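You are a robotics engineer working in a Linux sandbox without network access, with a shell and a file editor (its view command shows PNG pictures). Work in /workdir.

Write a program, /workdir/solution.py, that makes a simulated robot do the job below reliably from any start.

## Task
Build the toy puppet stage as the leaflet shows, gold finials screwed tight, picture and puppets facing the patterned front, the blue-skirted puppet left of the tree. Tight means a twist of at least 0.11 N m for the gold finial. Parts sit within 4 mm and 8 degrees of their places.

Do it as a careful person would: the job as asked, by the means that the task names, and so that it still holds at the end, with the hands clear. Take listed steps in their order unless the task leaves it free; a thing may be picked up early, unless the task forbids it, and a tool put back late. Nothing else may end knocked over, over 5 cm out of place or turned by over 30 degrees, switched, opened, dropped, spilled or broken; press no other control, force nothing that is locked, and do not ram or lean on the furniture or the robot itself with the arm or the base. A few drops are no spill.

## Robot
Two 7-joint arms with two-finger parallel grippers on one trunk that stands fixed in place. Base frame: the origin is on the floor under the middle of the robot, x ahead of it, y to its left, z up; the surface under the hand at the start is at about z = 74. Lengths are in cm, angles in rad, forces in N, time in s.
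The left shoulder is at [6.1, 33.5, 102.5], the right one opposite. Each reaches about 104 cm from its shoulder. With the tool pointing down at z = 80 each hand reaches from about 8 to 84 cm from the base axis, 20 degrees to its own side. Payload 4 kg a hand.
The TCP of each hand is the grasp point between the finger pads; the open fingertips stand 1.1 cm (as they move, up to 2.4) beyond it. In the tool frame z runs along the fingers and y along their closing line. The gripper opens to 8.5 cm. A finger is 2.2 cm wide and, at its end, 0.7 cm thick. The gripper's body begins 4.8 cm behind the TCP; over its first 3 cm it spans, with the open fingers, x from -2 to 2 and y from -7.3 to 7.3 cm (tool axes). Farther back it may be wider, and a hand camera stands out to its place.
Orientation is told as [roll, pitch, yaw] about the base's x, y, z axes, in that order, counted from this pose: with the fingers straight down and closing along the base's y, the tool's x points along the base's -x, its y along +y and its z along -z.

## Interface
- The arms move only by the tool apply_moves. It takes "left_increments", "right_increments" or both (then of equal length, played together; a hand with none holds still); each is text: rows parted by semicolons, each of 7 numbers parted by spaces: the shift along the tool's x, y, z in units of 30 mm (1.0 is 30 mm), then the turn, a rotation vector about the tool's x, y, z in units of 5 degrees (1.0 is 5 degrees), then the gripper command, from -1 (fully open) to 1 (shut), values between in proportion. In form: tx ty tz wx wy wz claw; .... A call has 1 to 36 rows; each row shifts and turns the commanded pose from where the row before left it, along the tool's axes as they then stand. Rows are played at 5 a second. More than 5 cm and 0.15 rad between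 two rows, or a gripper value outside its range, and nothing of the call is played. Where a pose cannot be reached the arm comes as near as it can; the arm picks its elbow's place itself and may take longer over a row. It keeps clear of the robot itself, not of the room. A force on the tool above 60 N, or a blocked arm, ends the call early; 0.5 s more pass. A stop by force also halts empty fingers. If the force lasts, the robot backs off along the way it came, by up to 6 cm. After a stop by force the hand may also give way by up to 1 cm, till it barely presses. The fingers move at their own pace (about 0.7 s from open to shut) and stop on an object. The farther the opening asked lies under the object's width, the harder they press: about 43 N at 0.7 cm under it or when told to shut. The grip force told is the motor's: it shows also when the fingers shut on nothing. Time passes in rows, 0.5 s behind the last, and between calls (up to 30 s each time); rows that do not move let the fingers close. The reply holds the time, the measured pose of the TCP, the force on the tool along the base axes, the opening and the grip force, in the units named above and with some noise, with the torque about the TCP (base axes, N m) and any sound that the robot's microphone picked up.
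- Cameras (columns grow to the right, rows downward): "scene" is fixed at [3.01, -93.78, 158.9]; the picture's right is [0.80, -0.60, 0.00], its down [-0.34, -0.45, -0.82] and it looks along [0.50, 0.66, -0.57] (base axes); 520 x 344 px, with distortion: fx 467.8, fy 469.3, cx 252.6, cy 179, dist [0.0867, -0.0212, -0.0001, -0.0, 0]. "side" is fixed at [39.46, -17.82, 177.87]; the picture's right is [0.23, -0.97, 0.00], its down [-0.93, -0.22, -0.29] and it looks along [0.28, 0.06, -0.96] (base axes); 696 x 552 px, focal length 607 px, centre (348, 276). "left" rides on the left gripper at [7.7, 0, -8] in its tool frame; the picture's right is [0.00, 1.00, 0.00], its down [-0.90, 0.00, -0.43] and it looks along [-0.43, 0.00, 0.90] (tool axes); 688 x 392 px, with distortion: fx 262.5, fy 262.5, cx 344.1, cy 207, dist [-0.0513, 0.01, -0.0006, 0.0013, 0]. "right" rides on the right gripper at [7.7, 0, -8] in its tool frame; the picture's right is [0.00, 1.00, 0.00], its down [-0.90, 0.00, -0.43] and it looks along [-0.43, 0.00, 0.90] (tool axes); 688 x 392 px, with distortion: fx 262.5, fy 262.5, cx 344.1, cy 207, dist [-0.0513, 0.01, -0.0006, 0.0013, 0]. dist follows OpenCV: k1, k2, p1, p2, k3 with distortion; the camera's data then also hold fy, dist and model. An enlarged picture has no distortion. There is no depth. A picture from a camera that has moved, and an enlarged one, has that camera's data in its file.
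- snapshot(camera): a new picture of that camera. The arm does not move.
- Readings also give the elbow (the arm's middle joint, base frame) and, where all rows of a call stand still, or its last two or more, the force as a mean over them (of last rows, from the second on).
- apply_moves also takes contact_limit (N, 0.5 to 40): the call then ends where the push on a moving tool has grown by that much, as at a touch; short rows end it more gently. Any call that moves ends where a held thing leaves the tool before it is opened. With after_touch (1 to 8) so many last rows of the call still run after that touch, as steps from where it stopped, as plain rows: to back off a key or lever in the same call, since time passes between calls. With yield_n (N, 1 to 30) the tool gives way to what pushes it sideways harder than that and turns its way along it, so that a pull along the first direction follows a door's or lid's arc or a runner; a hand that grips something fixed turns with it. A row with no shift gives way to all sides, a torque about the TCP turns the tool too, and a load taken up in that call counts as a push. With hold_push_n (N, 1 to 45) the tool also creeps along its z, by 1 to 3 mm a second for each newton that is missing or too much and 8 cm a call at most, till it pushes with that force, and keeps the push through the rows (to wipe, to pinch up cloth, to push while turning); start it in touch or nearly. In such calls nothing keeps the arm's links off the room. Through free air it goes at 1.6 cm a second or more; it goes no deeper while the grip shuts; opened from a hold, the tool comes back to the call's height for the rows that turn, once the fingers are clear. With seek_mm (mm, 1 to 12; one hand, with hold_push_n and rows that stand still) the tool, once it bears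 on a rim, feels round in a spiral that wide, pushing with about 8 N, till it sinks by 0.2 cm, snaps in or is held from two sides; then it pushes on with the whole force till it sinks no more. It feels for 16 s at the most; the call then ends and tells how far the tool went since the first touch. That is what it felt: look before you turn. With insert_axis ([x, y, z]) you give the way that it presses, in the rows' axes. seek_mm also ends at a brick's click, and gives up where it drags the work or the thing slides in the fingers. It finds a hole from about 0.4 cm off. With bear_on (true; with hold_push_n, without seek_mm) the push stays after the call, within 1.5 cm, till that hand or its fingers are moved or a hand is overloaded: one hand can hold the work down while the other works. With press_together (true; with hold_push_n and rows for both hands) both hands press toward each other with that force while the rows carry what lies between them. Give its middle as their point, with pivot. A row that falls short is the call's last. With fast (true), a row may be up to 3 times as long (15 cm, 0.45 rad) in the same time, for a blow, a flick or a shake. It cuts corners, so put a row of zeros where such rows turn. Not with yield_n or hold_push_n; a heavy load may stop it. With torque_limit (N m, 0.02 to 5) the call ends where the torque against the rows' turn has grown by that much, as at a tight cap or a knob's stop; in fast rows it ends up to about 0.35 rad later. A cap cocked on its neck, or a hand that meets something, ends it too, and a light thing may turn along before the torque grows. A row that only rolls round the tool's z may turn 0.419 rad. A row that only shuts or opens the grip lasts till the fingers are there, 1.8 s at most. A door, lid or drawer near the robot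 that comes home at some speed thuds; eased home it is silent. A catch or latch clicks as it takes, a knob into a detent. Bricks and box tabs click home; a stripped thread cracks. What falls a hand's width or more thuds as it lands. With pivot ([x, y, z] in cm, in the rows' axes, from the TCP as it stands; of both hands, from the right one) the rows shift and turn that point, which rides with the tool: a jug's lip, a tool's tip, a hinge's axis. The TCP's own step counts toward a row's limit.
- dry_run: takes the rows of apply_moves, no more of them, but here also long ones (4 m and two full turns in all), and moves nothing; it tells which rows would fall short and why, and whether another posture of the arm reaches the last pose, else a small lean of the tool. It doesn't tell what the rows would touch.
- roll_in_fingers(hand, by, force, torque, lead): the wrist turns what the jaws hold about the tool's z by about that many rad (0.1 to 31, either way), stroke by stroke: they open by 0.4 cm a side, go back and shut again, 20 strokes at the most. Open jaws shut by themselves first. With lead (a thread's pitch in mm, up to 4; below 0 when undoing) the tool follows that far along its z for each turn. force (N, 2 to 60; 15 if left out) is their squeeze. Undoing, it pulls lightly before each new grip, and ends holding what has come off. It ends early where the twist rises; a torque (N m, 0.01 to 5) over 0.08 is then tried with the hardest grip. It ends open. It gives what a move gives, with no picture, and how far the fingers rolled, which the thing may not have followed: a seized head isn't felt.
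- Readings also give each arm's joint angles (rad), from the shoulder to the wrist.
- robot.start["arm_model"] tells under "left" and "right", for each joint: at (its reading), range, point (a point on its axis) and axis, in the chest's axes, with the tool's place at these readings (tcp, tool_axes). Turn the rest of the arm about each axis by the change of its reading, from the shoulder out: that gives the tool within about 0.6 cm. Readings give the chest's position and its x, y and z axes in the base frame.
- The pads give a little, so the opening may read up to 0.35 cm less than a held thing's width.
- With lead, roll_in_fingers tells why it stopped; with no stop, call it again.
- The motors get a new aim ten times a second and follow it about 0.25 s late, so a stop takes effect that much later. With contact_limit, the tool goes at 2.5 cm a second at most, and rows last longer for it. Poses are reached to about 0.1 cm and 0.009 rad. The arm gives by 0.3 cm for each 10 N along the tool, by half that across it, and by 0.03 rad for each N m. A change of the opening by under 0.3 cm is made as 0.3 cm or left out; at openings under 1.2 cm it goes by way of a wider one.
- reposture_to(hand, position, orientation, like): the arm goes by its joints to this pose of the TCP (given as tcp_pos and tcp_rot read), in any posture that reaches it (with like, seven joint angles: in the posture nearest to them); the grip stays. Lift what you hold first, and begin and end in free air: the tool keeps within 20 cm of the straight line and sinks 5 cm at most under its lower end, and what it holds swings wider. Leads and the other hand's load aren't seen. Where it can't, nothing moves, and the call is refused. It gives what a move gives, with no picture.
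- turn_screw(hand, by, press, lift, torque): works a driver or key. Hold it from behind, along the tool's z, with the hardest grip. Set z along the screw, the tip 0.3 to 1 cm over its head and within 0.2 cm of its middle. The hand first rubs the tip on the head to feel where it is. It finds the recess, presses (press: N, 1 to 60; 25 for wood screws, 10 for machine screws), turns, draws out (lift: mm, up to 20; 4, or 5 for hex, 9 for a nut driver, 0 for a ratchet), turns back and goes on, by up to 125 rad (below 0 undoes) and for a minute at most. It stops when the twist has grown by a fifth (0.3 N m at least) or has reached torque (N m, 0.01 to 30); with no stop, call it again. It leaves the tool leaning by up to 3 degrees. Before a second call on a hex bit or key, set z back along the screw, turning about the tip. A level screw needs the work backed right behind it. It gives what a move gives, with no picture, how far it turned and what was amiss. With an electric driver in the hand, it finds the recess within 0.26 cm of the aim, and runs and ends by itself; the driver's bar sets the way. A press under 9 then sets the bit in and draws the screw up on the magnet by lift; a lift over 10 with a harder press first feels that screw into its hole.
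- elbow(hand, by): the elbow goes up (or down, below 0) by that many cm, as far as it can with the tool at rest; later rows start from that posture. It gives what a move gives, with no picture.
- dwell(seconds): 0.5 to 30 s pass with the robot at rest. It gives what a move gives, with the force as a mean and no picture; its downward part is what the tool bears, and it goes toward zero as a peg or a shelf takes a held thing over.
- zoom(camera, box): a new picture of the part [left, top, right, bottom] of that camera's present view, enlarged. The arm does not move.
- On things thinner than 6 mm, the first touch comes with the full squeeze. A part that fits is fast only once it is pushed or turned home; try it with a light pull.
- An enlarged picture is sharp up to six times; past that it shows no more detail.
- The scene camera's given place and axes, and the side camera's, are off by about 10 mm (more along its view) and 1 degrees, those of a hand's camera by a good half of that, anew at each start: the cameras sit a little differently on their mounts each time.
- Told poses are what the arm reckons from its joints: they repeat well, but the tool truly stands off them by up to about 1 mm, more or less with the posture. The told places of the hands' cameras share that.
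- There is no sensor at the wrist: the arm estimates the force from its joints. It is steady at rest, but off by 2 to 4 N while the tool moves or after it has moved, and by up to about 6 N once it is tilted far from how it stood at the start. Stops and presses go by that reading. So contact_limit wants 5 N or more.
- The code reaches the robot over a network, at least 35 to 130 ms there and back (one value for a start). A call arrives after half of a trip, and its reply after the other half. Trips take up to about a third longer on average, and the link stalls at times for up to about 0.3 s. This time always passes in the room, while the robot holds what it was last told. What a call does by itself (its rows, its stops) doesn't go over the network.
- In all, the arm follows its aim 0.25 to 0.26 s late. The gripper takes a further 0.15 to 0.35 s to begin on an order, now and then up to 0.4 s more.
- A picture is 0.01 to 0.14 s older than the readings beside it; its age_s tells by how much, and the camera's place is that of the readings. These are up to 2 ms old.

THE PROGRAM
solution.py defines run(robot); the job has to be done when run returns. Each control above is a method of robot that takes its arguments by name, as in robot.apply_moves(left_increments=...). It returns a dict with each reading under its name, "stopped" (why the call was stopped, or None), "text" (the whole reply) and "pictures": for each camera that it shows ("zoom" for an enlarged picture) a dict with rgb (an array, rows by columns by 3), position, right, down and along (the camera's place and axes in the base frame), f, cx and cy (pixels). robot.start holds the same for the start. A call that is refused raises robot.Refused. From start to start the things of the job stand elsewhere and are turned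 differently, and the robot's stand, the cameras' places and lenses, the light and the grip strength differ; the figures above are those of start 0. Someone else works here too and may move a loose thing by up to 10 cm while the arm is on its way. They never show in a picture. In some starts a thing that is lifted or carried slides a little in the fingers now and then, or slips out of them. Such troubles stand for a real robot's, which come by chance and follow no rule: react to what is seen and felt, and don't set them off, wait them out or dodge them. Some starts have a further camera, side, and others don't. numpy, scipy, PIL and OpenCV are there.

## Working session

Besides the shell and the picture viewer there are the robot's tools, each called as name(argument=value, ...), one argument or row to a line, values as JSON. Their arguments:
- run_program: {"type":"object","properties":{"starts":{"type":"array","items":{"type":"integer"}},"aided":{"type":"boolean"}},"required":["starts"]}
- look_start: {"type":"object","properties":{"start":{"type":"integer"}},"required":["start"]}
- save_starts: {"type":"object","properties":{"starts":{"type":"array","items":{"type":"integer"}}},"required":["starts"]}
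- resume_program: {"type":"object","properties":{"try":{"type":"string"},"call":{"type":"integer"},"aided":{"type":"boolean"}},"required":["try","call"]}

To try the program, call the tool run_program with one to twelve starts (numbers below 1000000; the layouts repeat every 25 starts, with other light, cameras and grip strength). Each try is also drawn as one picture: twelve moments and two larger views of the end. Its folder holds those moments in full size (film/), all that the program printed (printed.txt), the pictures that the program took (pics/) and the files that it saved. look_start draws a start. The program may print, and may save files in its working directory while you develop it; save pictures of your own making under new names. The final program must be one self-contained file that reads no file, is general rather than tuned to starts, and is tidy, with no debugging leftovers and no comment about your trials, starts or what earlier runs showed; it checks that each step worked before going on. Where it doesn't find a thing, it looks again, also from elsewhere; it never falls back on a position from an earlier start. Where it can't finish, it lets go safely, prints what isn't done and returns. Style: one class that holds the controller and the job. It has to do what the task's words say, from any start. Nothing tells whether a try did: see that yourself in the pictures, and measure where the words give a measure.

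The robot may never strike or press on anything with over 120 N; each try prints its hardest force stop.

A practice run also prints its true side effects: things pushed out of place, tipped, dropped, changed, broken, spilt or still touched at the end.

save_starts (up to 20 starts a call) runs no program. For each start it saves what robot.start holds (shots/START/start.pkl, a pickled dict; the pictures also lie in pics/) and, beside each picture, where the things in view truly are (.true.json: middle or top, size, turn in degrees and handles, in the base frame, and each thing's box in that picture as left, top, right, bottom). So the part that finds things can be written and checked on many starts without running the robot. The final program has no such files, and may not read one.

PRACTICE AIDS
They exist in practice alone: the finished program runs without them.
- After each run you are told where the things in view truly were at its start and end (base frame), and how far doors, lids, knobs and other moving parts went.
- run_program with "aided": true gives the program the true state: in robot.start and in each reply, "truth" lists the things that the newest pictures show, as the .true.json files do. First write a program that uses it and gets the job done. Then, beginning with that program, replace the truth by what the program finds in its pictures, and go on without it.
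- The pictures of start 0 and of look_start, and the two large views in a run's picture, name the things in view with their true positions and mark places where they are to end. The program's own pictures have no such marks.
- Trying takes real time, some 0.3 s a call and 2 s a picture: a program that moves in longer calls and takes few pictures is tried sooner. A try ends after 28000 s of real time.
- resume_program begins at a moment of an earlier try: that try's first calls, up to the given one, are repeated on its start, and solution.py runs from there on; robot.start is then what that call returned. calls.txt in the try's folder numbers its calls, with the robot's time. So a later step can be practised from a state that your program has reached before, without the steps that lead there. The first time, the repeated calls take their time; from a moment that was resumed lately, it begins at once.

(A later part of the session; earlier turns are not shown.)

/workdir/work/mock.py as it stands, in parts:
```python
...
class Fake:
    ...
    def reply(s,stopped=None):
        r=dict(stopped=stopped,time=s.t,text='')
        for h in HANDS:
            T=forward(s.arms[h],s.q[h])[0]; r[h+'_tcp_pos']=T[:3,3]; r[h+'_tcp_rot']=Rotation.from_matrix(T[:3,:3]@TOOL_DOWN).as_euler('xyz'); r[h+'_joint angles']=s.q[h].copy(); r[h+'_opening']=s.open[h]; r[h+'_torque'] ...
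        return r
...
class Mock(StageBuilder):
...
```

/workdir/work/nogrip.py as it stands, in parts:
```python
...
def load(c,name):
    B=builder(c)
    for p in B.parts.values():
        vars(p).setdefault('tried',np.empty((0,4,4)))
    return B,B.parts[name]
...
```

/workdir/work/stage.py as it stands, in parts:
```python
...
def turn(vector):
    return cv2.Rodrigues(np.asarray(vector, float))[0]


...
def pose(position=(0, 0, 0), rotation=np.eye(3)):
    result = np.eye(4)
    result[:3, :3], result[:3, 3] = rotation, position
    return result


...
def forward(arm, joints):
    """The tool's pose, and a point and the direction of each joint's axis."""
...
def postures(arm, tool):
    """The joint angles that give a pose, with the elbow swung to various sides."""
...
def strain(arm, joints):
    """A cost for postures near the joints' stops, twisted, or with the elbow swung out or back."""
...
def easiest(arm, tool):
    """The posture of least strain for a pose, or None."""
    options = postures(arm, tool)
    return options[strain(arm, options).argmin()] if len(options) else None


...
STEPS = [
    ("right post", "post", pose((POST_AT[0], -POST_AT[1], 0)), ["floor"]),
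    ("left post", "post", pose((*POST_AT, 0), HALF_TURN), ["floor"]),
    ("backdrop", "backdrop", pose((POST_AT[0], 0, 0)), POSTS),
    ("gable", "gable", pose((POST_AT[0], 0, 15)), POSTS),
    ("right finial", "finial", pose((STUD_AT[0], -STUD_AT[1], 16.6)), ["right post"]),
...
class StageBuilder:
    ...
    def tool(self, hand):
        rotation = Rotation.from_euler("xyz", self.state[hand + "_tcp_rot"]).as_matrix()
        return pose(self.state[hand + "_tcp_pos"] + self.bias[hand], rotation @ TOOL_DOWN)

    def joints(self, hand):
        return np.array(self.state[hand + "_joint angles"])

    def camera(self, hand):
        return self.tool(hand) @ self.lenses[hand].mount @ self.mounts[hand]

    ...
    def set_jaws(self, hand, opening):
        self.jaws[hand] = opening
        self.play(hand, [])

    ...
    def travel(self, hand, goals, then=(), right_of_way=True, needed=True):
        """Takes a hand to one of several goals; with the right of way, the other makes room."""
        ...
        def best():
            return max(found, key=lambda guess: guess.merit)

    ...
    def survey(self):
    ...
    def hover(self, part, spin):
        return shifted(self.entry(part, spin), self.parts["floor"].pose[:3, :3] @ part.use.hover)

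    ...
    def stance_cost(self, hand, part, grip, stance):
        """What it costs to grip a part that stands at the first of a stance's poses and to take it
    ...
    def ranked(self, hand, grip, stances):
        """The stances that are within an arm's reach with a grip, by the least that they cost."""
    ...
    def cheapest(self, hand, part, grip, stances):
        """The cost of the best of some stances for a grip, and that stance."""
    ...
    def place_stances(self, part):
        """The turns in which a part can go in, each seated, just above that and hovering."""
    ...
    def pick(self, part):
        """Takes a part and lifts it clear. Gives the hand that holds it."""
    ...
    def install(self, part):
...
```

View /workdir/runs/053_start807/film.png

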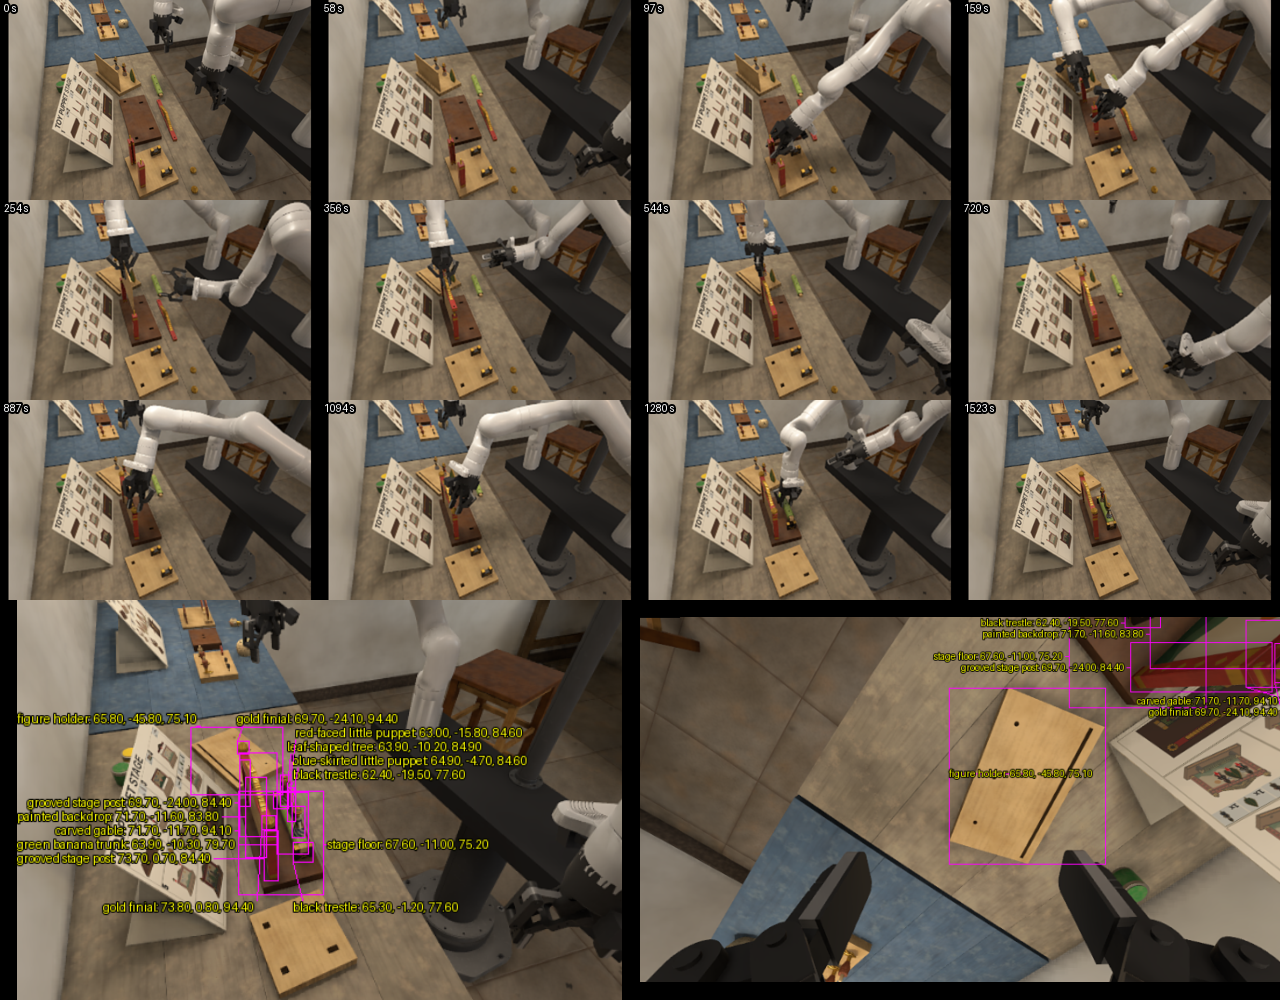

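```bash
cd /workdir/work; cat m0.txt; ls ../runs/053_start807 ../runs/053_start807/pics | head -20; head -c 1500 ../runs/053_start807/calls.txt; cat ../runs/053_start807/printed.txt
```

```text
3 sim 1398 s, calls 428 pics 277 cpu 29 strain 2.9 elbows 15 reps 16 12  
5 sim 1148 s, calls 434 pics 285 cpu 29 strain 2.7 elbows 8 reps 0 12  
7 sim 1293 s, calls 421 pics 279 cpu 26 strain 3.4 elbows 14 reps 12 12  
9 sim 1381 s, calls 426 pics 282 cpu 25 strain 2.5 elbows 10 reps 17 12  
11 sim 1221 s, calls 432 pics 274 cpu 29 strain 2.5 elbows 16 reps 3 12  
13 sim 1201 s, calls 431 pics 281 cpu 31 strain 2.6 elbows 11 reps 3 12  
15 sim 1518 s, calls 421 pics 270 cpu 32 strain 3.3 elbows 8 reps 29 12  
17 sim 1296 s, calls 421 pics 281 cpu 29 strain 2.5 elbows 7 reps 13 12  
18 sim 1126 s, calls 426 pics 277 cpu 28 strain 2.5 elbows 12 reps 0 12  
19 sim 1343 s, calls 424 pics 276 cpu 28 strain 2.6 elbows 7 reps 15 12  
20 sim 1336 s, calls 424 pics 282 cpu 28 strain 2.6 elbows 15 reps 13 12  
21 sim 1338 s, calls 427 pics 271 cpu 31 strain 3.3 elbows 14 reps 13 12  
22 sim 1131 s, calls 426 pics 273 cpu 34 strain 3.3 elbows 13 reps 0 12  
23 sim 1219 s, calls 431 pics 280 cpu 32 strain 3.8 elbows 16 reps 3 12  
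24 sim 1315 s, calls 426 pics 277 cpu 26 strain 2.6 elbows 9 reps 13 12  
../runs/053_start807:
calls.txt
film
film.png
pics
printed.txt
solution.py

../runs/053_start807/pics:
000_left.json
000_left.png
000_right.json
000_right.png
000_scene.json
000_scene.png
000_side.json
000_side.png
003_zoom.json
003_zoom.png
004_zoom.json
1 1.9 s apply_moves
2 4.2 s apply_moves
3 4.3 s zoom
4 4.4 s zoom
5 8.3 s zoom
6 8.4 s zoom
7 8.6 s zoom
8 8.8 s zoom
9 11.2 s apply_moves
10 11.4 s zoom
11 16.4 s apply_moves
12 16.6 s zoom
13 19.6 s apply_moves
14 19.7 s zoom
15 23.6 s apply_moves
16 26.0 s apply_moves
17 26.2 s zoom
18 28.1 s elbow
19 33.6 s apply_moves
20 33.8 s zoom
21 37.4 s apply_moves
22 40.1 s reposture_to
23 42.8 s reposture_to
24 45.5 s reposture_to
25 48.3 s reposture_to
26 50.9 s reposture_to
27 54.4 s apply_moves
28 54.5 s zoom
29 57.5 s apply_moves
30 65.2 s apply_moves
31 68.5 s apply_moves
32 68.6 s zoom
33 68.8 s zoom
34 71.2 s zoom
35 71.3 s zoom
36 75.2 s zoom
37 75.3 s zoom
38 80.3 s zoom
39 80.4 s zoom
40 82.8 s zoom
41 82.9 s zoom
42 85.7 s zoom
43 85.8 s zoom
44 86.7 s zoom
45 86.8 s zoom
46 87.7 s zoom
47 87.8 s zoom
48 90.8 s apply_moves
49 90.9 s zoom
50 91.1 s zoom
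51 93.1 s apply_moves
52 93.2 s zoom
53 93.4 s zoom
54 94.6 s apply_moves
55 97.2 s apply_moves
56 99.2 s apply_moves
57 101.3 s apply_moves
58 103.5 s apply_moves
59 108.7 s apply_moves
60 108.9 s zoom
61 109.0 s zoom
62 109.2 s zoom
63 109.3 s zoom
64 110.9 s apply_moves
65 113.1 s apply_moves
66 114.1 s apply_moves
67 114.2 s zoom
68 114.4 s zoom
69 114.5 s zoom
70 114.7 s zoom
71 116.2 s apply_moves
72 117.2 s apply_moves
73 118.3 s apply_moves
74 120.5 s apply_moves
75 120.6 s zoom
76 120.8 s zoom
77 120.9 s zoom
78 121.1 s zoom
79 123.0 s apply_moves
80 124.8 s apply_moves
81 124.9 s zoom
82 125.1 s zoom
83 126.8 sthe left hand has no clear way
the left hand has no clear way
the left hand has no clear way
the left finial has to be taken afresh
The stage is built.
```

```bash
cd /workdir/work; awk '$2>570 && $2<790' ../runs/053_start807/calls.txt | awk '{printf "%s:%s:%s  ", $1,$2,substr($4,1,5)} END{print ""}'; python - <<'EOF'
import json,glob,numpy as np
np.set_printoptions(precision=2,suppress=True)
F=sorted(glob.glob('/workdir/runs/053_start807/pics/*.json'))
print(len(F),json.load(open(F[10])))
EOF
```

```text
394:571.6:apply  395:572.7:apply  396:579.7:apply  397:579.9:zoom  398:581.9:apply  399:588.7:apply  400:590.0:apply  401:597.0:apply  402:597.1:zoom  403:599.2:apply  404:606.0:apply  405:607.2:apply  406:614.3:apply  407:614.4:zoom  408:616.2:apply  409:622.9:apply  410:624.1:apply  411:630.9:apply  412:631.0:zoom  413:633.1:apply  414:634.5:apply  415:635.7:apply  416:637.4:apply  417:637.5:zoom  418:638.5:apply  419:640.6:apply  420:642.0:apply  421:643.3:apply  422:645.1:apply  423:645.2:zoom  424:647.3:apply  425:648.9:apply  426:650.2:apply  427:651.8:apply  428:651.9:zoom  429:653.8:apply  430:655.1:apply  431:656.3:apply  432:657.7:apply  433:657.9:zoom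  434:659.9:apply  435:661.1:apply  436:662.3:apply  437:663.7:apply  438:663.9:zoom  439:665.2:apply  440:668.3:apply  441:668.4:zoom  442:668.5:zoom  443:668.7:zoom  444:671.8:apply  445:672.0:zoom  446:674.0:apply  447:674.1:zoom  448:675.3:apply  449:677.7:apply  450:678.8:apply  451:679.8:apply  452:681.2:apply  453:682.7:apply  454:686.6:apply  455:688.2:apply  456:689.6:apply  457:690.8:apply  458:694.0:apply  459:696.9:apply  460:697.0:zoom  461:697.1:zoom  462:697.3:zoom  463:697.4:zoom  464:697.6:zoom  465:697.9:zoom  466:699.2:apply  467:700.8:apply  468:701.9:apply  469:703.2:apply  470:703.3:zoom  471:703.4:zoom  472:703.6:zoom  473:703.7:zoom  474:704.0:zoom  475:704.1:zoom  476:705.5:apply  477:707.0:apply  478:708.4:apply  479:709.6:apply  480:709.7:zoom  481:709.9:zoom  482:710.0:zoom  483:710.2:zoom  484:710.4:zoom  485:710.6:zoom  486:714.9:apply  487:720.3:apply  488:722.3:apply  489:725.5:apply  490:726.7:apply  491:729.9:apply  492:733.1:apply  493:735.1:repos  494:737.1:repos  495:739.1:repos  496:741.0:repos  497:743.0:repos  498:745.0:repos  499:747.1:repos  500:749.1:repos  501:751.1:repos  502:753.1:repos  503:755.1:repos  504:757.1:repos  505:759.9:apply  506:761.2:apply  507:761.3:zoom  508:761.5:zoom  509:761.6:zoom  510:761.8:zoom  511:761.9:zoom  512:762.1:zoom  513:762.2:zoom  514:762.4:zoom  515:762.7:zoom  516:762.8:zoom  517:763.0:zoom  518:763.2:zoom  519:764.3:apply  520:765.5:apply  521:765.7:zoom  522:765.8:zoom  523:768.6:zoom  524:768.7:zoom  525:771.6:apply  526:771.8:zoom  527:777.2:apply  528:777.3:zoom  
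459 {'position': [53.33, 1.28, 112.33], 'right': [-0.3929, 0.817, -0.422], 'down': [0.7817, 0.5384, 0.3146], 'along': [0.4842, -0.2063, -0.8503], 'f': 406.7, 'cx': 323.4, 'cy': 274.1, 'age_s': 0.088}
```

```bash
cd /workdir/work; export OMP_NUM_THREADS=1 OPENBLAS_NUM_THREADS=1; cat > t27.py <<'EOF'
from mock import *
import json
m=Mock(7)
for n in list(range(436,530)):
    f='/workdir/runs/053_start807/pics/%03d_zoom.json'%n
    if os.path.exists(f):
        j=json.load(open(f)); print(n,j['position'],j['along'],j['right'],j['f'])
EOF
python t27.py | awk 'NR<14 || NR%6==0'
```

```text
436 [62.56, -20.64, 104.26] [0.3911, -0.1825, -0.902] [0.432, 0.9019, 0.0049] 1130.7
442 [62.55, -20.69, 104.15] [0.3933, -0.184, -0.9009] [0.4279, 0.9039, 0.0021] 1121.6
447 [62.62, -20.63, 104.2] [0.3881, -0.184, -0.9031] [0.4315, 0.9021, 0.0017] 1132.9
453 [62.65, -20.72, 104.17] [0.3872, -0.1822, -0.9038] [0.4275, 0.9041, 0.0008] 1137.5
458 [62.66, -20.65, 104.14] [0.3864, -0.1827, -0.904] [0.4326, 0.9016, 0.0027] 1135.2
463 [62.7, -20.69, 104.09] [0.392, -0.1834, -0.9015] [0.4272, 0.9042, 0.0019] 1139.8
469 [62.59, -20.61, 104.06] [0.3908, -0.1861, -0.9015] [0.424, 0.9057, -0.0032] 1129.5
475 [62.72, -20.63, 104.11] [0.3853, -0.1793, -0.9052] [0.427, 0.9042, 0.0026] 1135.2
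480 [62.62, -20.54, 104.03] [0.3906, -0.1878, -0.9012] [0.4314, 0.9022, -0.0011] 1127.2
485 [62.68, -20.64, 104.07] [0.3876, -0.1813, -0.9038] [0.4309, 0.9024, 0.0038] 1136.4
488 [62.65, -20.62, 113.02] [0.3873, -0.1816, -0.9039] [0.4313, 0.9022, 0.0036] 1285.9
489 [62.65, -20.62, 113.01] [0.3872, -0.1816, -0.9039] [0.4313, 0.9022, 0.0035] 1554.4
490 [61.66, 43.94, 113.51] [-0.4269, 0.0631, -0.9021] [-0.1439, -0.9896, -0.0012] 1413.7
510 [38.02, -35.0, 120.15] [0.6322, -0.0966, -0.7688] [0.4836, 0.8244, 0.2941] 395.6
520 [38.03, -35.0, 120.15] [0.632, -0.0966, -0.7689] [0.4837, 0.8244, 0.294] 394.5
```

```bash
cd /workdir/work; export OMP_NUM_THREADS=1 OPENBLAS_NUM_THREADS=1; sed -i 's/range(436,530)/range(488,600)/' t27.py; python t27.py | awk '{k=$2 $3 $4; if(k!=p) print; p=k}'
```

```text
488 [62.65, -20.62, 113.02] [0.3873, -0.1816, -0.9039] [0.4313, 0.9022, 0.0036] 1285.9
489 [62.65, -20.62, 113.01] [0.3872, -0.1816, -0.9039] [0.4313, 0.9022, 0.0035] 1554.4
490 [61.66, 43.94, 113.51] [-0.4269, 0.0631, -0.9021] [-0.1439, -0.9896, -0.0012] 1413.7
492 [61.37, 32.81, 95.66] [0.0605, -0.0562, -0.9966] [-0.6984, -0.7157, -0.002] 889.9
494 [63.13, 30.76, 91.32] [0.0586, -0.0586, -0.9966] [-0.705, -0.7092, 0.0003] 706.4
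508 [38.01, -35.01, 120.15] [0.6326, -0.0964, -0.7685] [0.4835, 0.8242, 0.2946] 242.4
509 [38.02, -35.01, 120.15] [0.6323, -0.0965, -0.7687] [0.4836, 0.8243, 0.2943] 962.2
510 [38.02, -35.0, 120.15] [0.6322, -0.0966, -0.7688] [0.4836, 0.8244, 0.2941] 395.6
511 [38.03, -35.01, 120.15] [0.632, -0.0966, -0.7689] [0.4837, 0.8244, 0.294] 426.8
513 [38.03, -35.01, 120.14] [0.6318, -0.0966, -0.769] [0.4838, 0.8243, 0.2939] 569.0
518 [38.03, -35.0, 120.15] [0.632, -0.0966, -0.7689] [0.4837, 0.8244, 0.294] 242.4
557 [38.03, 15.04, 120.13] [0.6596, 0.0006, -0.7516] [0.0001, 1.0, 0.0009] 242.4
558 [38.02, -35.08, 120.19] [0.6267, -0.0883, -0.7743] [0.4789, 0.8274, 0.2932] 242.4
559 [38.03, 15.04, 120.13] [0.6596, 0.0007, -0.7516] [0.0001, 1.0, 0.0009] 917.4
560 [38.02, -35.08, 120.19] [0.6267, -0.0883, -0.7743] [0.4789, 0.8274, 0.2932] 967.2
561 [38.03, 15.04, 120.13] [0.6596, 0.0007, -0.7516] [0.0001, 1.0, 0.0009] 441.6
562 [38.02, -35.08, 120.19] [0.6268, -0.0884, -0.7742] [0.4789, 0.8274, 0.2932] 395.6
563 [38.03, 15.04, 120.13] [0.6596, 0.0006, -0.7516] [0.0001, 1.0, 0.0008] 504.5
564 [38.02, -35.08, 120.19] [0.6268, -0.0883, -0.7742] [0.4789, 0.8274, 0.2932] 429.0
565 [38.03, 15.04, 120.13] [0.6596, 0.0007, -0.7516] [0.0001, 1.0, 0.0009] 1119.4
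566 [38.02, -35.08, 120.19] [0.6268, -0.0884, -0.7742] [0.4789, 0.8274, 0.2932] 682.3
567 [38.03, 15.04, 120.13] [0.6596, 0.0006, -0.7516] [0.0001, 1.0, 0.0009] 718.8
568 [38.02, -35.08, 120.19] [0.6268, -0.0883, -0.7742] [0.4788, 0.8275, 0.2932] 569.0
571 [38.0, 14.96, 120.04] [0.6595, 0.0008, -0.7517] [-0.0002, 1.0, 0.0009] 242.4
572 [38.01, -35.02, 120.07] [0.6316, -0.0967, -0.7693] [0.484, 0.8243, 0.2937] 242.4
573 [38.0, 14.96, 120.04] [0.6595, 0.0008, -0.7517] [-0.0002, 1.0, 0.0009] 1384.0
574 [38.01, -35.02, 120.07] [0.6316, -0.0967, -0.7692] [0.484, 0.8243, 0.2937] 1413.7
576 [35.26, 7.17, 89.73] [0.7328, 0.5754, -0.3633] [-0.3191, 0.762, 0.5634] 963.0
578 [40.71, 48.53, 89.84] [0.5562, -0.7471, -0.3639] [0.5075, 0.6521, -0.5631] 1010.7
580 [55.39, 28.11, 95.52] [-0.0354, -0.0656, -0.9972] [-0.8763, 0.4818, -0.0005] 787.0
582 [54.12, 25.89, 91.2] [-0.0349, -0.0658, -0.9973] [-0.8763, 0.4817, -0.001] 623.3
590 [75.09, 0.54, 111.08] [0.0795, -0.0163, -0.9967] [-0.1645, -0.9864, 0.0031] 1146.8
592 [48.32, -13.75, 104.42] [0.911, 0.3944, -0.1198] [-0.2403, 0.7441, 0.6233] 1390.9
595 [80.24, -24.69, 111.35] [-0.3559, 0.7593, -0.5447] [0.5963, -0.2642, -0.758] 1550.2
596 [80.23, -24.7, 111.38] [-0.3555, 0.7592, -0.545] [0.5967, -0.2644, -0.7576] 1514.6
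```

```bash
cd /workdir/work; export OMP_NUM_THREADS=1 OPENBLAS_NUM_THREADS=1; cat > t28.py <<'EOF'
from mock import *
import json,copy
m=Mock(7)
m.survey()
for n,*_ in STEPS[:5]: m.install(m.parts[n])
def tool_of(n,hand):
    j=json.load(open('/workdir/runs/053_start807/pics/%03d_zoom.json'%n)); return j
for n in (488,490,494): print(n,tool_of(n,0))
print(m.tool('left').round(2),m.joints('left').round(2),m.tool('right').round(2))
p=m.parts['left finial']; print(p.pose.round(2))
pickle.dump(m,open('/tmp/m7.pkl','wb'))
for k in range(12):
    m=pickle.load(open('/tmp/m7.pkl','rb')); p=m.parts['left finial']; p.pose=pose((63.4,30.7,74),turn(k*.0436*Z))
    try:
        m.pick(p); places=m.place_stances(p); c,st=m.cheapest('left',p,p.grip,places)
        print(k,m.log[-1],m.camera('left')[:3,3].round(1),m.joints('left').round(2),'spin',st.spin,round(c,2))
        g=m.hover(p,st.spin)@inv(p.in_hand); print('    goal posture',easiest(m.arms['left'],g).round(2),g[:3,2].round(2),g[:3,0].round(2))
        r0=m.robot.reps; m.travel('left',[(0,g)]); print('    ok',m.robot.reps-r0)
    except RuntimeError as e: print('    FAIL',e)
EOF
python t28.py
```

```text
488 {'position': [62.65, -20.62, 113.02], 'right': [0.4313, 0.9022, 0.0036], 'down': [0.8148, -0.3913, 0.4278], 'along': [0.3873, -0.1816, -0.9039], 'f': 1285.9, 'cx': 332.6, 'cy': 300.9, 'age_s': 0.085}
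490 {'position': [61.66, 43.94, 113.51], 'right': [-0.1439, -0.9896, -0.0012], 'down': [-0.8928, 0.1294, 0.4315], 'along': [-0.4269, 0.0631, -0.9021], 'f': 1413.7, 'cx': -1283.6, 'cy': 1184.7, 'age_s': 0.078}
494 {'position': [63.13, 30.76, 91.32], 'right': [-0.705, -0.7092, 0.0003], 'down': [-0.7069, 0.7026, -0.0829], 'along': [0.0586, -0.0586, -0.9966], 'f': 706.4, 'cx': 334.6, 'cy': 150.9, 'age_s': 0.099}
[[  0.8   -0.6   -0.    53.99]
 [ -0.6   -0.8    0.    45.01]
 [ -0.    -0.    -1.   105.53]
 [  0.     0.     0.     1.  ]] [-0.12  0.45  0.22  1.25 -0.09  1.45  0.97] [[ -0.09   1.    -0.    69.68]
 [  1.     0.09  -0.   -24.06]
 [ -0.    -0.    -1.   104.88]
 [  0.     0.     0.     1.  ]]
[[ 0.98 -0.17  0.   63.4 ]
 [ 0.17  0.98  0.   30.7 ]
 [ 0.    0.    1.   74.  ]
 [ 0.    0.    0.    1.  ]]
0 left finial   left  cost  2.0 at [0.9 0.  3. ] z [-0.5   0.   -0.87] cam [-0.9  0.   0.5]  0.8s [63.4 28.9 89.3] [-0.35  1.   -0.21  1.28 -0.4   1.03  2.03] spin 2.0943951023931953 0.18
    goal posture [ 0.27  0.89 -0.    0.75 -0.44  1.21  1.03] [ 0.18 -0.47 -0.87] [ 0.31 -0.81  0.5 ]
    ok 0
1 left finial   left  cost  2.0 at [0.9 0.  3. ] z [-0.5   0.   -0.87] cam [-0.9  0.   0.5]  0.8s [63.5 28.9 89.3] [-0.35  0.99 -0.2   1.31 -0.41  0.99  2.01] spin 2.0943951023931953 0.18
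    goal posture [ 0.27  0.89  0.    0.75 -0.44  1.21  1.03] [ 0.18 -0.47 -0.87] [ 0.31 -0.81  0.5 ]
    ok 0
2 left finial   left  cost  2.0 at [0.9 0.  3. ] z [-0.5   0.   -0.87] cam [-0.9  0.   0.5]  0.9s [63.6 29.  89.3] [-0.35  0.98 -0.2   1.34 -0.43  0.96  1.99] spin 2.0943951023931953 0.18
    goal posture [ 0.27  0.89  0.    0.75 -0.44  1.21  1.03] [ 0.18 -0.47 -0.87] [ 0.31 -0.81  0.5 ]
    ok 0
3 left finial   left  cost  2.0 at [0.9 0.  3. ] z [-0.5   0.   -0.87] cam [-0.9  0.   0.5]  0.9s [63.6 29.  89.3] [-0.36  0.97 -0.2   1.38 -0.45  0.92  1.97] spin 2.0943951023931953 0.18
    goal posture [ 0.27  0.89  0.    0.75 -0.44  1.21  1.03] [ 0.18 -0.47 -0.87] [ 0.31 -0.81  0.5 ]
    ok 0
4 left finial   left  cost  2.0 at [0.9 0.  3. ] z [-0.5   0.   -0.87] cam [-0.9  0.   0.5]  0.8s [63.7 29.  89.3] [-0.36  0.95 -0.2   1.41 -0.47  0.88  1.95] spin 2.0943951023931953 0.18
    goal posture [ 0.27  0.89  0.    0.75 -0.44  1.21  1.03] [ 0.18 -0.47 -0.87] [ 0.31 -0.81  0.5 ]
    ok 0
5 left finial   left  cost  2.0 at [0.9 0.  3. ] z [-0.5   0.   -0.87] cam [-0.9  0.   0.5]  0.9s [63.8 29.  89.3] [-0.36  0.94 -0.2   1.44 -0.49  0.85  1.94] spin 2.0943951023931953 0.18
    goal posture [ 0.27  0.89  0.    0.75 -0.44  1.21  1.03] [ 0.18 -0.47 -0.87] [ 0.31 -0.81  0.5 ]
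    ok 0
6 left finial   left  cost  2.0 at [0.9 0.  3. ] z [-0.5   0.   -0.87] cam [-0.9  0.   0.5]  0.9s [63.9 29.  89.3] [-0.37  0.93 -0.2   1.47 -0.51  0.81  1.92] spin 2.0943951023931953 0.18
    goal posture [ 0.27  0.89  0.    0.75 -0.44  1.21  1.03] [ 0.18 -0.47 -0.87] [ 0.31 -0.81  0.5 ]
    ok 0
7 left finial   left  cost  2.0 at [0.9 0.  3. ] z [-0.5   0.   -0.87] cam [-0.9  0.   0.5]  0.9s [63.9 29.  89.3] [-0.37  0.92 -0.2   1.5  -0.53  0.78  1.9 ] spin 2.0943951023931953 0.18
    goal posture [ 0.27  0.89  0.    0.75 -0.44  1.21  1.03] [ 0.18 -0.47 -0.87] [ 0.31 -0.81  0.5 ]
    ok 0
8 left finial   left  cost  2.0 at [0.9 0.  3. ] z [-0.5   0.   -0.87] cam [-0.9  0.   0.5]  0.8s [64.  29.  89.3] [-0.37  0.91 -0.2   1.53 -0.55  0.74  1.88] spin 2.0943951023931953 0.18
    goal posture [ 0.27  0.89  0.    0.75 -0.44  1.21  1.03] [ 0.18 -0.47 -0.87] [ 0.31 -0.81  0.5 ]
    ok 0
9 left finial   left  cost  2.0 at [0.9 0.  3. ] z [-0.5   0.   -0.87] cam [-0.9  0.   0.5]  0.8s [64.1 29.1 89.3] [-0.37  0.9  -0.21  1.55 -0.57  0.7   1.86] spin 2.0943951023931953 0.18
    goal posture [ 0.27  0.89  0.    0.75 -0.44  1.21  1.03] [ 0.18 -0.47 -0.87] [ 0.31 -0.81  0.5 ]
    ok 0
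10 left finial   left  cost  2.0 at [0.9 0.  3. ] z [-0.5   0.   -0.87] cam [-0.9  0.   0.5]  0.8s [64.1 29.1 89.3] [-0.37  0.89 -0.21  1.58 -0.59  0.67  1.85] spin 2.0943951023931953 0.18
    goal posture [ 0.27  0.89  0.    0.75 -0.44  1.21  1.03] [ 0.18 -0.47 -0.87] [ 0.31 -0.81  0.5 ]
    ok 0
11 left finial   left  cost  2.0 at [0.9 0.  3. ] z [-0.5   0.   -0.87] cam [-0.9  0.   0.5]  0.8s [63.3 28.9 89.3] [-0.34  1.02 -0.21  1.25 -0.38  1.06  2.05] spin 2.0943951023931953 0.18
    goal posture [ 0.27  0.89  0.    0.75 -0.44  1.21  1.03] [ 0.18 -0.47 -0.87] [ 0.31 -0.81  0.5 ]
    ok 0
```

```bash
cd /workdir/work; python - <<'EOF'
import glob,os
for run in sorted(glob.glob('/workdir/runs/053_start*')):
    P=sorted(int(os.path.basename(f).split('_')[0]) for f in glob.glob(run+'/pics/*_zoom.json'))
    L=[l.split() for l in open(run+'/calls.txt')]
    C=[int(l[0]) for l in L if l[3]=='zoom']
    o=0; out=[]
    for p,c in zip(P,C):
        if p-c!=o: o=p-c; out.append((c,o))
    print(run[-3:],len(P),len(C),len(L),sum(l[3].startswith('repos') for l in L),out[:14])
EOF
tail -3 ../runs/053_start807/calls.txt
```

```text
800 404 404 903 25 [(6, 1), (12, 2), (17, 3), (19, 4), (25, 6), (28, 7), (32, 8), (36, 9), (45, 10), (54, 13), (61, 14), (71, 15), (77, 16), (84, 17)]
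801 428 428 967 30 [(6, 1), (12, 2), (17, 3), (20, 4), (28, 7), (32, 9), (35, 10), (37, 11), (41, 12), (49, 13), (52, 14), (57, 15), (67, 17), (74, 18)]
802 417 417 923 8 [(4, 1), (11, 2), (14, 3), (20, 4), (23, 5), (31, 8), (35, 10), (38, 11), (42, 12), (46, 13), (55, 14), (63, 16), (80, 17), (82, 18)]
803 405 405 907 12 [(4, 1), (11, 2), (13, 3), (18, 4), (20, 5), (26, 7), (29, 8), (33, 9), (37, 10), (43, 11), (54, 14), (61, 15), (69, 16), (79, 17)]
804 400 400 910 5 [(6, 1), (12, 2), (17, 3), (20, 4), (28, 7), (32, 9), (35, 10), (39, 11), (43, 12), (52, 13), (60, 15), (74, 16), (80, 17), (87, 18)]
805 416 416 952 24 [(6, 1), (13, 2), (19, 3), (21, 4), (27, 6), (30, 7), (34, 8), (38, 9), (44, 10), (57, 13), (64, 14), (72, 15), (81, 16), (85, 17)]
806 403 403 908 9 [(4, 1), (11, 2), (13, 3), (18, 4), (20, 5), (26, 7), (29, 8), (33, 9), (39, 10), (44, 11), (55, 14), (65, 15), (70, 16), (80, 17)]
807 455 455 1025 17 [(6, 1), (12, 2), (17, 3), (20, 4), (28, 7), (32, 9), (35, 10), (39, 11), (43, 12), (49, 13), (60, 15), (62, 16), (75, 17), (81, 18)]
808 397 397 896 12 [(4, 1), (11, 2), (13, 3), (18, 4), (20, 5), (26, 7), (29, 8), (33, 9), (37, 10), (43, 11), (54, 13), (55, 14), (61, 15), (72, 16)]
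809 402 402 886 2 [(4, 1), (11, 2), (14, 3), (17, 4), (20, 5), (22, 6), (28, 8), (31, 9), (35, 10), (39, 11), (45, 12), (57, 14), (59, 15), (64, 16)]
810 409 409 914 3 [(4, 1), (11, 2), (14, 3), (20, 4), (22, 5), (28, 7), (31, 8), (35, 9), (39, 10), (46, 11), (59, 14), (66, 15), (73, 16), (83, 17)]
811 470 470 998 0 [(6, 1), (12, 2), (14, 3), (17, 4), (19, 5), (25, 7), (30, 8), (34, 9), (42, 10), (54, 13), (61, 14), (73, 15), (77, 16), (80, 17)]
1023 1517.1 s zoom
1024 1520.5 s apply_moves
1025 1522.5 s apply_moves
```

```bash
cd /workdir/work; export OMP_NUM_THREADS=1 OPENBLAS_NUM_THREADS=1; cat > t29.py <<'EOF'
from mock import *
import json,copy
def cam(n):
    j=json.load(open('/workdir/runs/053_start807/pics/%03d_zoom.json'%n)); return pose(j['position'],np.c_[j['right'],j['down'],j['along']])
def setq(m,h,q): m.robot.q[h]=q.copy(); m.robot.cmd[h]=forward(m.arms[h],q)[0]; m.state={**m.state,**m.robot.reply()}
m=pickle.load(open('/tmp/m7.pkl','rb')); arm=m.arms['left']; print(arm.low,arm.high)
T=cam(490)@inv(m.lenses['left'].mount); U,_,V=np.linalg.svd(T[:3,:3]); T[:3,:3]=U@V
Q=postures(arm,T); Q=Q[np.argsort(strain(arm,Q))]; D=[]
for q in Q:
    if all(np.abs(q-d).max()>1.2 for d in D): D.append(q)
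for q in D:
  for dq in (0,2*np.pi,-2*np.pi):
    q2=q+np.r_[[0]*6,dq]
    if not arm.low[6]<q2[6]<arm.high[6]: continue
    for k in (0,3,6,9):
        m=pickle.load(open('/tmp/m7.pkl','rb')); p=m.parts['left finial']; p.pose=pose((63.4,30.7,74),turn(k*.0436*Z)); setq(m,'left',q2)
        try:
            m.pick(p); places=m.place_stances(p); c,st=m.cheapest('left',p,p.grip,places)
            print(q2.round(1),k,m.camera('left')[:3,2].round(2),m.joints('left').round(2),'spin',round(st.spin,2),round(c,2),end=' ')
            g=m.hover(p,st.spin)@inv(p.in_hand)
            r0=m.robot.reps; m.travel('left',[(0,g)]); print('    ok',r0,m.robot.reps-r0)
        except RuntimeError as e: print('    FAIL',e)
EOF
timeout 500 python t29.py
```

```text
[-3.054 -2.199 -3.054  0.035 -3.054 -2.042 -3.054] [3.054 2.199 3.054 2.531 3.054 2.042 3.054]
[-0.2  0.5  0.   1.2  0.   1.4  0.4] 0 [-0.   -0.08 -1.  ] [-0.48  1.05 -0.49  1.27 -0.11  0.98  1.84] spin 2.09 0.18     ok 0 0
[-0.2  0.5  0.   1.2  0.   1.4  0.4] 3 [ 0.01 -0.08 -1.  ] [-0.5   1.02 -0.48  1.37 -0.15  0.87  1.76] spin 2.09 0.18     ok 0 0
[-0.2  0.5  0.   1.2  0.   1.4  0.4] 6 [ 0.02 -0.08 -1.  ] [-0.51  0.98 -0.48  1.46 -0.19  0.75  1.69] spin 2.09 0.18     ok 0 0
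[-0.2  0.5  0.   1.2  0.   1.4  0.4] 9 [ 0.03 -0.07 -1.  ] [-0.52  0.95 -0.47  1.55 -0.23  0.64  1.61] spin 2.09 0.18     ok 0 0
[ 0.3  0.6  1.   1.2  2.7 -1.5 -2.4] 0 [-0.   -0.08 -1.  ] [-0.07  1.    0.33  1.29  2.29 -1.21 -0.84] spin 2.09 0.18     ok 0 0
[ 0.3  0.6  1.   1.2  2.7 -1.5 -2.4] 3 [ 0.01 -0.08 -1.  ] [-0.06  0.97  0.34  1.39  2.23 -1.13 -0.88] spin 2.09 0.18     ok 0 0
[ 0.3  0.6  1.   1.2  2.7 -1.5 -2.4] 6 [ 0.02 -0.08 -1.  ] [-0.05  0.93  0.35  1.48  2.16 -1.05 -0.92] spin 2.09 0.18     ok 0 0
[ 0.3  0.6  1.   1.2  2.7 -1.5 -2.4] 9 [ 0.03 -0.07 -1.  ] [-0.03  0.9   0.36  1.57  2.08 -0.96 -0.96] spin 2.09 0.18     ok 0 0
[ 0.4  0.7  1.3  1.2 -0.7  1.7  0.9] 0 [-0.   -0.08 -1.  ] [-0.45  1.04 -0.42  1.28 -0.19  0.99  1.89] spin 2.09 0.18     ok 0 0
[ 0.4  0.7  1.3  1.2 -0.7  1.7  0.9] 3 [ 0.01 -0.08 -1.  ] [-0.47  1.   -0.41  1.37 -0.23  0.88  1.82] spin 2.09 0.18     ok 0 0
[ 0.4  0.7  1.3  1.2 -0.7  1.7  0.9] 6 [ 0.02 -0.08 -1.  ] [-0.48  0.96 -0.41  1.46 -0.28  0.76  1.75] spin 2.09 0.18     ok 0 0
[ 0.4  0.7  1.3  1.2 -0.7  1.7  0.9] 9 [ 0.03 -0.07 -1.  ] [-0.49  0.93 -0.41  1.55 -0.32  0.65  1.68] spin 2.09 0.18     ok 0 0
[-0.9  0.7 -1.3  1.2  0.7  1.7 -0.2] 0 [-0.   -0.08 -1.  ] [-0.48  1.05 -0.48  1.27 -0.12  0.98  1.84] spin 2.09 0.18     ok 0 0
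[-0.9  0.7 -1.3  1.2  0.7  1.7 -0.2] 3 [ 0.01 -0.08 -1.  ] [-0.5   1.01 -0.47  1.37 -0.16  0.87  1.77] spin 2.09 0.18     ok 0 0
[-0.9  0.7 -1.3  1.2  0.7  1.7 -0.2] 6 [ 0.02 -0.08 -1.  ] [-0.51  0.98 -0.47  1.46 -0.21  0.75  1.7 ] spin 2.09 0.18     ok 0 0
[-0.9  0.7 -1.3  1.2  0.7  1.7 -0.2] 9 [ 0.03 -0.07 -1.  ] [-0.52  0.94 -0.46  1.55 -0.25  0.64  1.62] spin 2.09 0.18     ok 0 0
[-0.9  0.8 -1.5  1.2 -2.3 -1.7  2.9] 0 [-0.   -0.08 -1.  ] [-0.21  0.99  0.06  1.29 -0.64  1.1   2.18] spin 2.09 0.18     ok 12 0
[-0.9  0.8 -1.5  1.2 -2.3 -1.7  2.9] 3 [ 0.01 -0.08 -1.  ] [-0.22  0.95  0.06  1.38 -0.69  1.    2.13] spin 2.09 0.18     ok 11 0
[-0.9  0.8 -1.5  1.2 -2.3 -1.7  2.9] 6 [ 0.02 -0.08 -1.  ] [-0.22  0.91  0.05  1.47 -0.75  0.9   2.08] spin 2.09 0.18     ok 11 0
[-0.9  0.8 -1.5  1.2 -2.3 -1.7  2.9] 9 [ 0.03 -0.07 -1.  ] [-0.22  0.88  0.04  1.56 -0.81  0.8   2.04] spin 2.09 0.18     ok 11 0
[ 2.4 -0.6  2.2  1.2  0.5  1.5  0. ] 0 [-0.   -0.08 -1.  ] [-0.21  0.99  0.06  1.29 -0.64  1.1   2.18] spin 2.09 0.18     ok 10 0
[ 2.4 -0.6  2.2  1.2  0.5  1.5  0. ] 3 [ 0.01 -0.08 -1.  ] [-0.22  0.95  0.06  1.38 -0.69  1.    2.13] spin 2.09 0.18     ok 10 0
[ 2.4 -0.6  2.2  1.2  0.5  1.5  0. ] 6 [ 0.02 -0.08 -1.  ] [-0.22  0.91  0.05  1.47 -0.75  0.9   2.08] spin 2.09 0.18     ok 10 0
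[ 2.4 -0.6  2.2  1.2  0.5  1.5  0. ] 9 [ 0.03 -0.07 -1.  ] [-0.22  0.88  0.04  1.56 -0.81  0.8   2.04] spin 2.09 0.18     ok 10 0
[-2.8 -0.7 -2.   1.2 -0.6  1.6  0.9] 0 [-0.   -0.08 -1.  ] [-0.21  0.99  0.06  1.29 -0.64  1.1   2.18] spin 2.09 0.18     ok 12 0
[-2.8 -0.7 -2.   1.2 -0.6  1.6  0.9] 3 [ 0.01 -0.08 -1.  ] [-0.22  0.95  0.06  1.38 -0.69  1.    2.13] spin 2.09 0.18     ok 12 0
[-2.8 -0.7 -2.   1.2 -0.6  1.6  0.9] 6 [ 0.02 -0.08 -1.  ] [-0.22  0.91  0.05  1.47 -0.75  0.9   2.08] spin 2.09 0.18     ok 12 0
[-2.8 -0.7 -2.   1.2 -0.6  1.6  0.9] 9 [ 0.03 -0.07 -1.  ] [-0.22  0.88  0.04  1.56 -0.81  0.8   2.04] spin 2.09 0.18     ok 12 0
[-2.8 -0.7 -2.   1.2  2.5 -1.6 -2.3] 0 [-0.   -0.08 -1.  ] [-0.21  0.99  0.06  1.29 -0.64  1.1   2.18] spin 2.09 0.18     ok 13 0
[-2.8 -0.7 -2.   1.2  2.5 -1.6 -2.3] 3 [ 0.01 -0.08 -1.  ] [-0.22  0.95  0.06  1.38 -0.69  1.    2.13] spin 2.09 0.18     ok 13 0
[-2.8 -0.7 -2.   1.2  2.5 -1.6 -2.3] 6 [ 0.02 -0.08 -1.  ] [-0.22  0.91  0.05  1.47 -0.75  0.9   2.08] spin 2.09 0.18     ok 13 0
[-2.8 -0.7 -2.   1.2  2.5 -1.6 -2.3] 9 [ 0.03 -0.07 -1.  ] [-0.22  0.88  0.04  1.56 -0.81  0.8   2.04] spin 2.09 0.18     ok 13 0
[ 2.3 -0.8  1.7  1.2 -2.3 -1.7  2.9] 0 [-0.   -0.08 -1.  ] [-0.21  0.99  0.06  1.29 -0.64  1.1   2.18] spin 2.09 0.18     ok 12 0
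[ 2.3 -0.8  1.7  1.2 -2.3 -1.7  2.9] 3 [ 0.01 -0.08 -1.  ] [-0.22  0.95  0.06  1.38 -0.69  1.    2.13] spin 2.09 0.18     ok 11 0
[ 2.3 -0.8  1.7  1.2 -2.3 -1.7  2.9] 6 [ 0.02 -0.08 -1.  ] [-0.22  0.91  0.05  1.47 -0.75  0.9   2.08] spin 2.09 0.18     ok 11 0
[ 2.3 -0.8  1.7  1.2 -2.3 -1.7  2.9] 9 [ 0.03 -0.07 -1.  ] [-0.22  0.88  0.04  1.56 -0.81  0.8   2.04] spin 2.09 0.18     ok 10 0
```

```bash
cd /workdir/work; export OMP_NUM_THREADS=1 OPENBLAS_NUM_THREADS=1; cat > t30.py <<'EOF'
from mock import *
import json,copy
def cam(n):
    j=json.load(open('/workdir/runs/053_start807/pics/%03d_zoom.json'%n)); return pose(j['position'],np.c_[j['right'],j['down'],j['along']])
def setq(m,h,q): m.robot.q[h]=q.copy(); m.robot.cmd[h]=forward(m.arms[h],q)[0]; m.state={**m.state,**m.robot.reply()}
m=pickle.load(open('/tmp/m7.pkl','rb')); arm=m.arms['left']
T=cam(494)@inv(m.lenses['left'].mount); U,_,V=np.linalg.svd(T[:3,:3]); T[:3,:3]=U@V
p=m.parts['left finial']
for gi,g in enumerate(p.use.grips):
    if abs(g.pose[2,2]+.866)>.01 or g.pose[2,0]<0: continue
    m=pickle.load(open('/tmp/m7.pkl','rb')); p=m.parts['left finial']; places=m.place_stances(p); c,best=m.cheapest('left',p,g,places)
    print('grip',gi,g.pose[:3,2].round(2),'best',best.spin.round(2),round(c,2))
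    for st in places:
        m=pickle.load(open('/tmp/m7.pkl','rb')); p=m.parts['left finial']; c=m.stance_cost('left',p,g,st)
        if not m.ranked('left',g,[st]) or c>3: continue
        setq(m,'left',easiest(arm,T)); m.robot.width['left']=2.5; m.set_jaws('left',0); p.in_hand=inv(g.pose); p.grip=g; m.held['left']=p
        goal=m.hover(p,st.spin)@g.pose; print('  spin %.2f cost %.2f az %.0f'%(st.spin,c,np.degrees(np.arctan2(goal[1,2],goal[0,2]))),easiest(arm,goal).round(2),end=' ')
        try: m.travel('left',[(0,goal)]); print('ok',m.robot.reps)
        except RuntimeError as e: print('FAIL',e)
EOF
timeout 500 python t30.py; python - <<'EOF'
import json
for n in (492,494,590):
    print(json.load(open('/workdir/runs/053_start807/pics/%03d_zoom.json'%n)))
EOF
```

```text
grip 5 [ 0.5   0.   -0.87] best 0.0 0.22
  spin 0.00 cost 0.22 az -9 [ 0.52  0.75  0.    1.03  0.23  0.89 -0.47] ok 0
  spin 0.52 cost 0.22 az 21 [ 0.63  0.91  0.    0.69  0.46  1.26 -1.08] ok 0
  spin 5.24 cost 0.18 az -69 [ 0.27  0.89  0.    0.75 -0.44  1.21  1.03] ok 0
  spin 5.76 cost 0.15 az -39 [ 0.38  0.74  0.    1.04 -0.2   0.87  0.39] ok 0
grip 12 [-0.5   0.   -0.87] best 2.09 0.18
  spin 2.09 cost 0.18 az -69 [ 0.27  0.89  0.    0.75 -0.44  1.21  1.03] ok 0
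  spin 2.62 cost 0.15 az -39 [ 0.38  0.74  0.    1.04 -0.2   0.87  0.39] ok 0
  spin 3.14 cost 0.22 az -9 [ 0.52  0.75  0.    1.03  0.23  0.89 -0.47] ok 0
  spin 3.67 cost 0.22 az 21 [ 0.63  0.91  0.    0.69  0.46  1.26 -1.08] ok 0
{'position': [61.37, 32.81, 95.66], 'right': [-0.6984, -0.7157, -0.002], 'down': [-0.7132, 0.6961, -0.0826], 'along': [0.0605, -0.0562, -0.9966], 'f': 889.9, 'cx': 330.4, 'cy': 247.3, 'age_s': 0.092}
{'position': [63.13, 30.76, 91.32], 'right': [-0.705, -0.7092, 0.0003], 'down': [-0.7069, 0.7026, -0.0829], 'along': [0.0586, -0.0586, -0.9966], 'f': 706.4, 'cx': 334.6, 'cy': 150.9, 'age_s': 0.099}
{'position': [75.09, 0.54, 111.08], 'right': [-0.1645, -0.9864, 0.0031], 'down': [-0.9832, 0.1638, -0.081], 'along': [0.0795, -0.0163, -0.9967], 'f': 1146.8, 'cx': 306.6, 'cy': -59.2, 'age_s': 0.069}
```

```bash
cd /workdir/work; python - <<'EOF'
import cv2,numpy as np
ims=[cv2.resize(cv2.imread('/workdir/runs/053_start807/pics/%03d_zoom.png'%n),(520,296)) for n in (492,494,508,518,557,576)]
cv2.imwrite('m.png',np.vstack([np.hstack(ims[:3]),np.hstack(ims[3:])]))
EOF
ls ../runs/053_start807/film
```

```text
00_0s.png
01_58s.png
02_97s.png
03_159s.png
04_254s.png
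05_356s.png
06_544s.png
07_720s.png
08_887s.png
09_1094s.png
10_1280s.png
11_1523s.png
```

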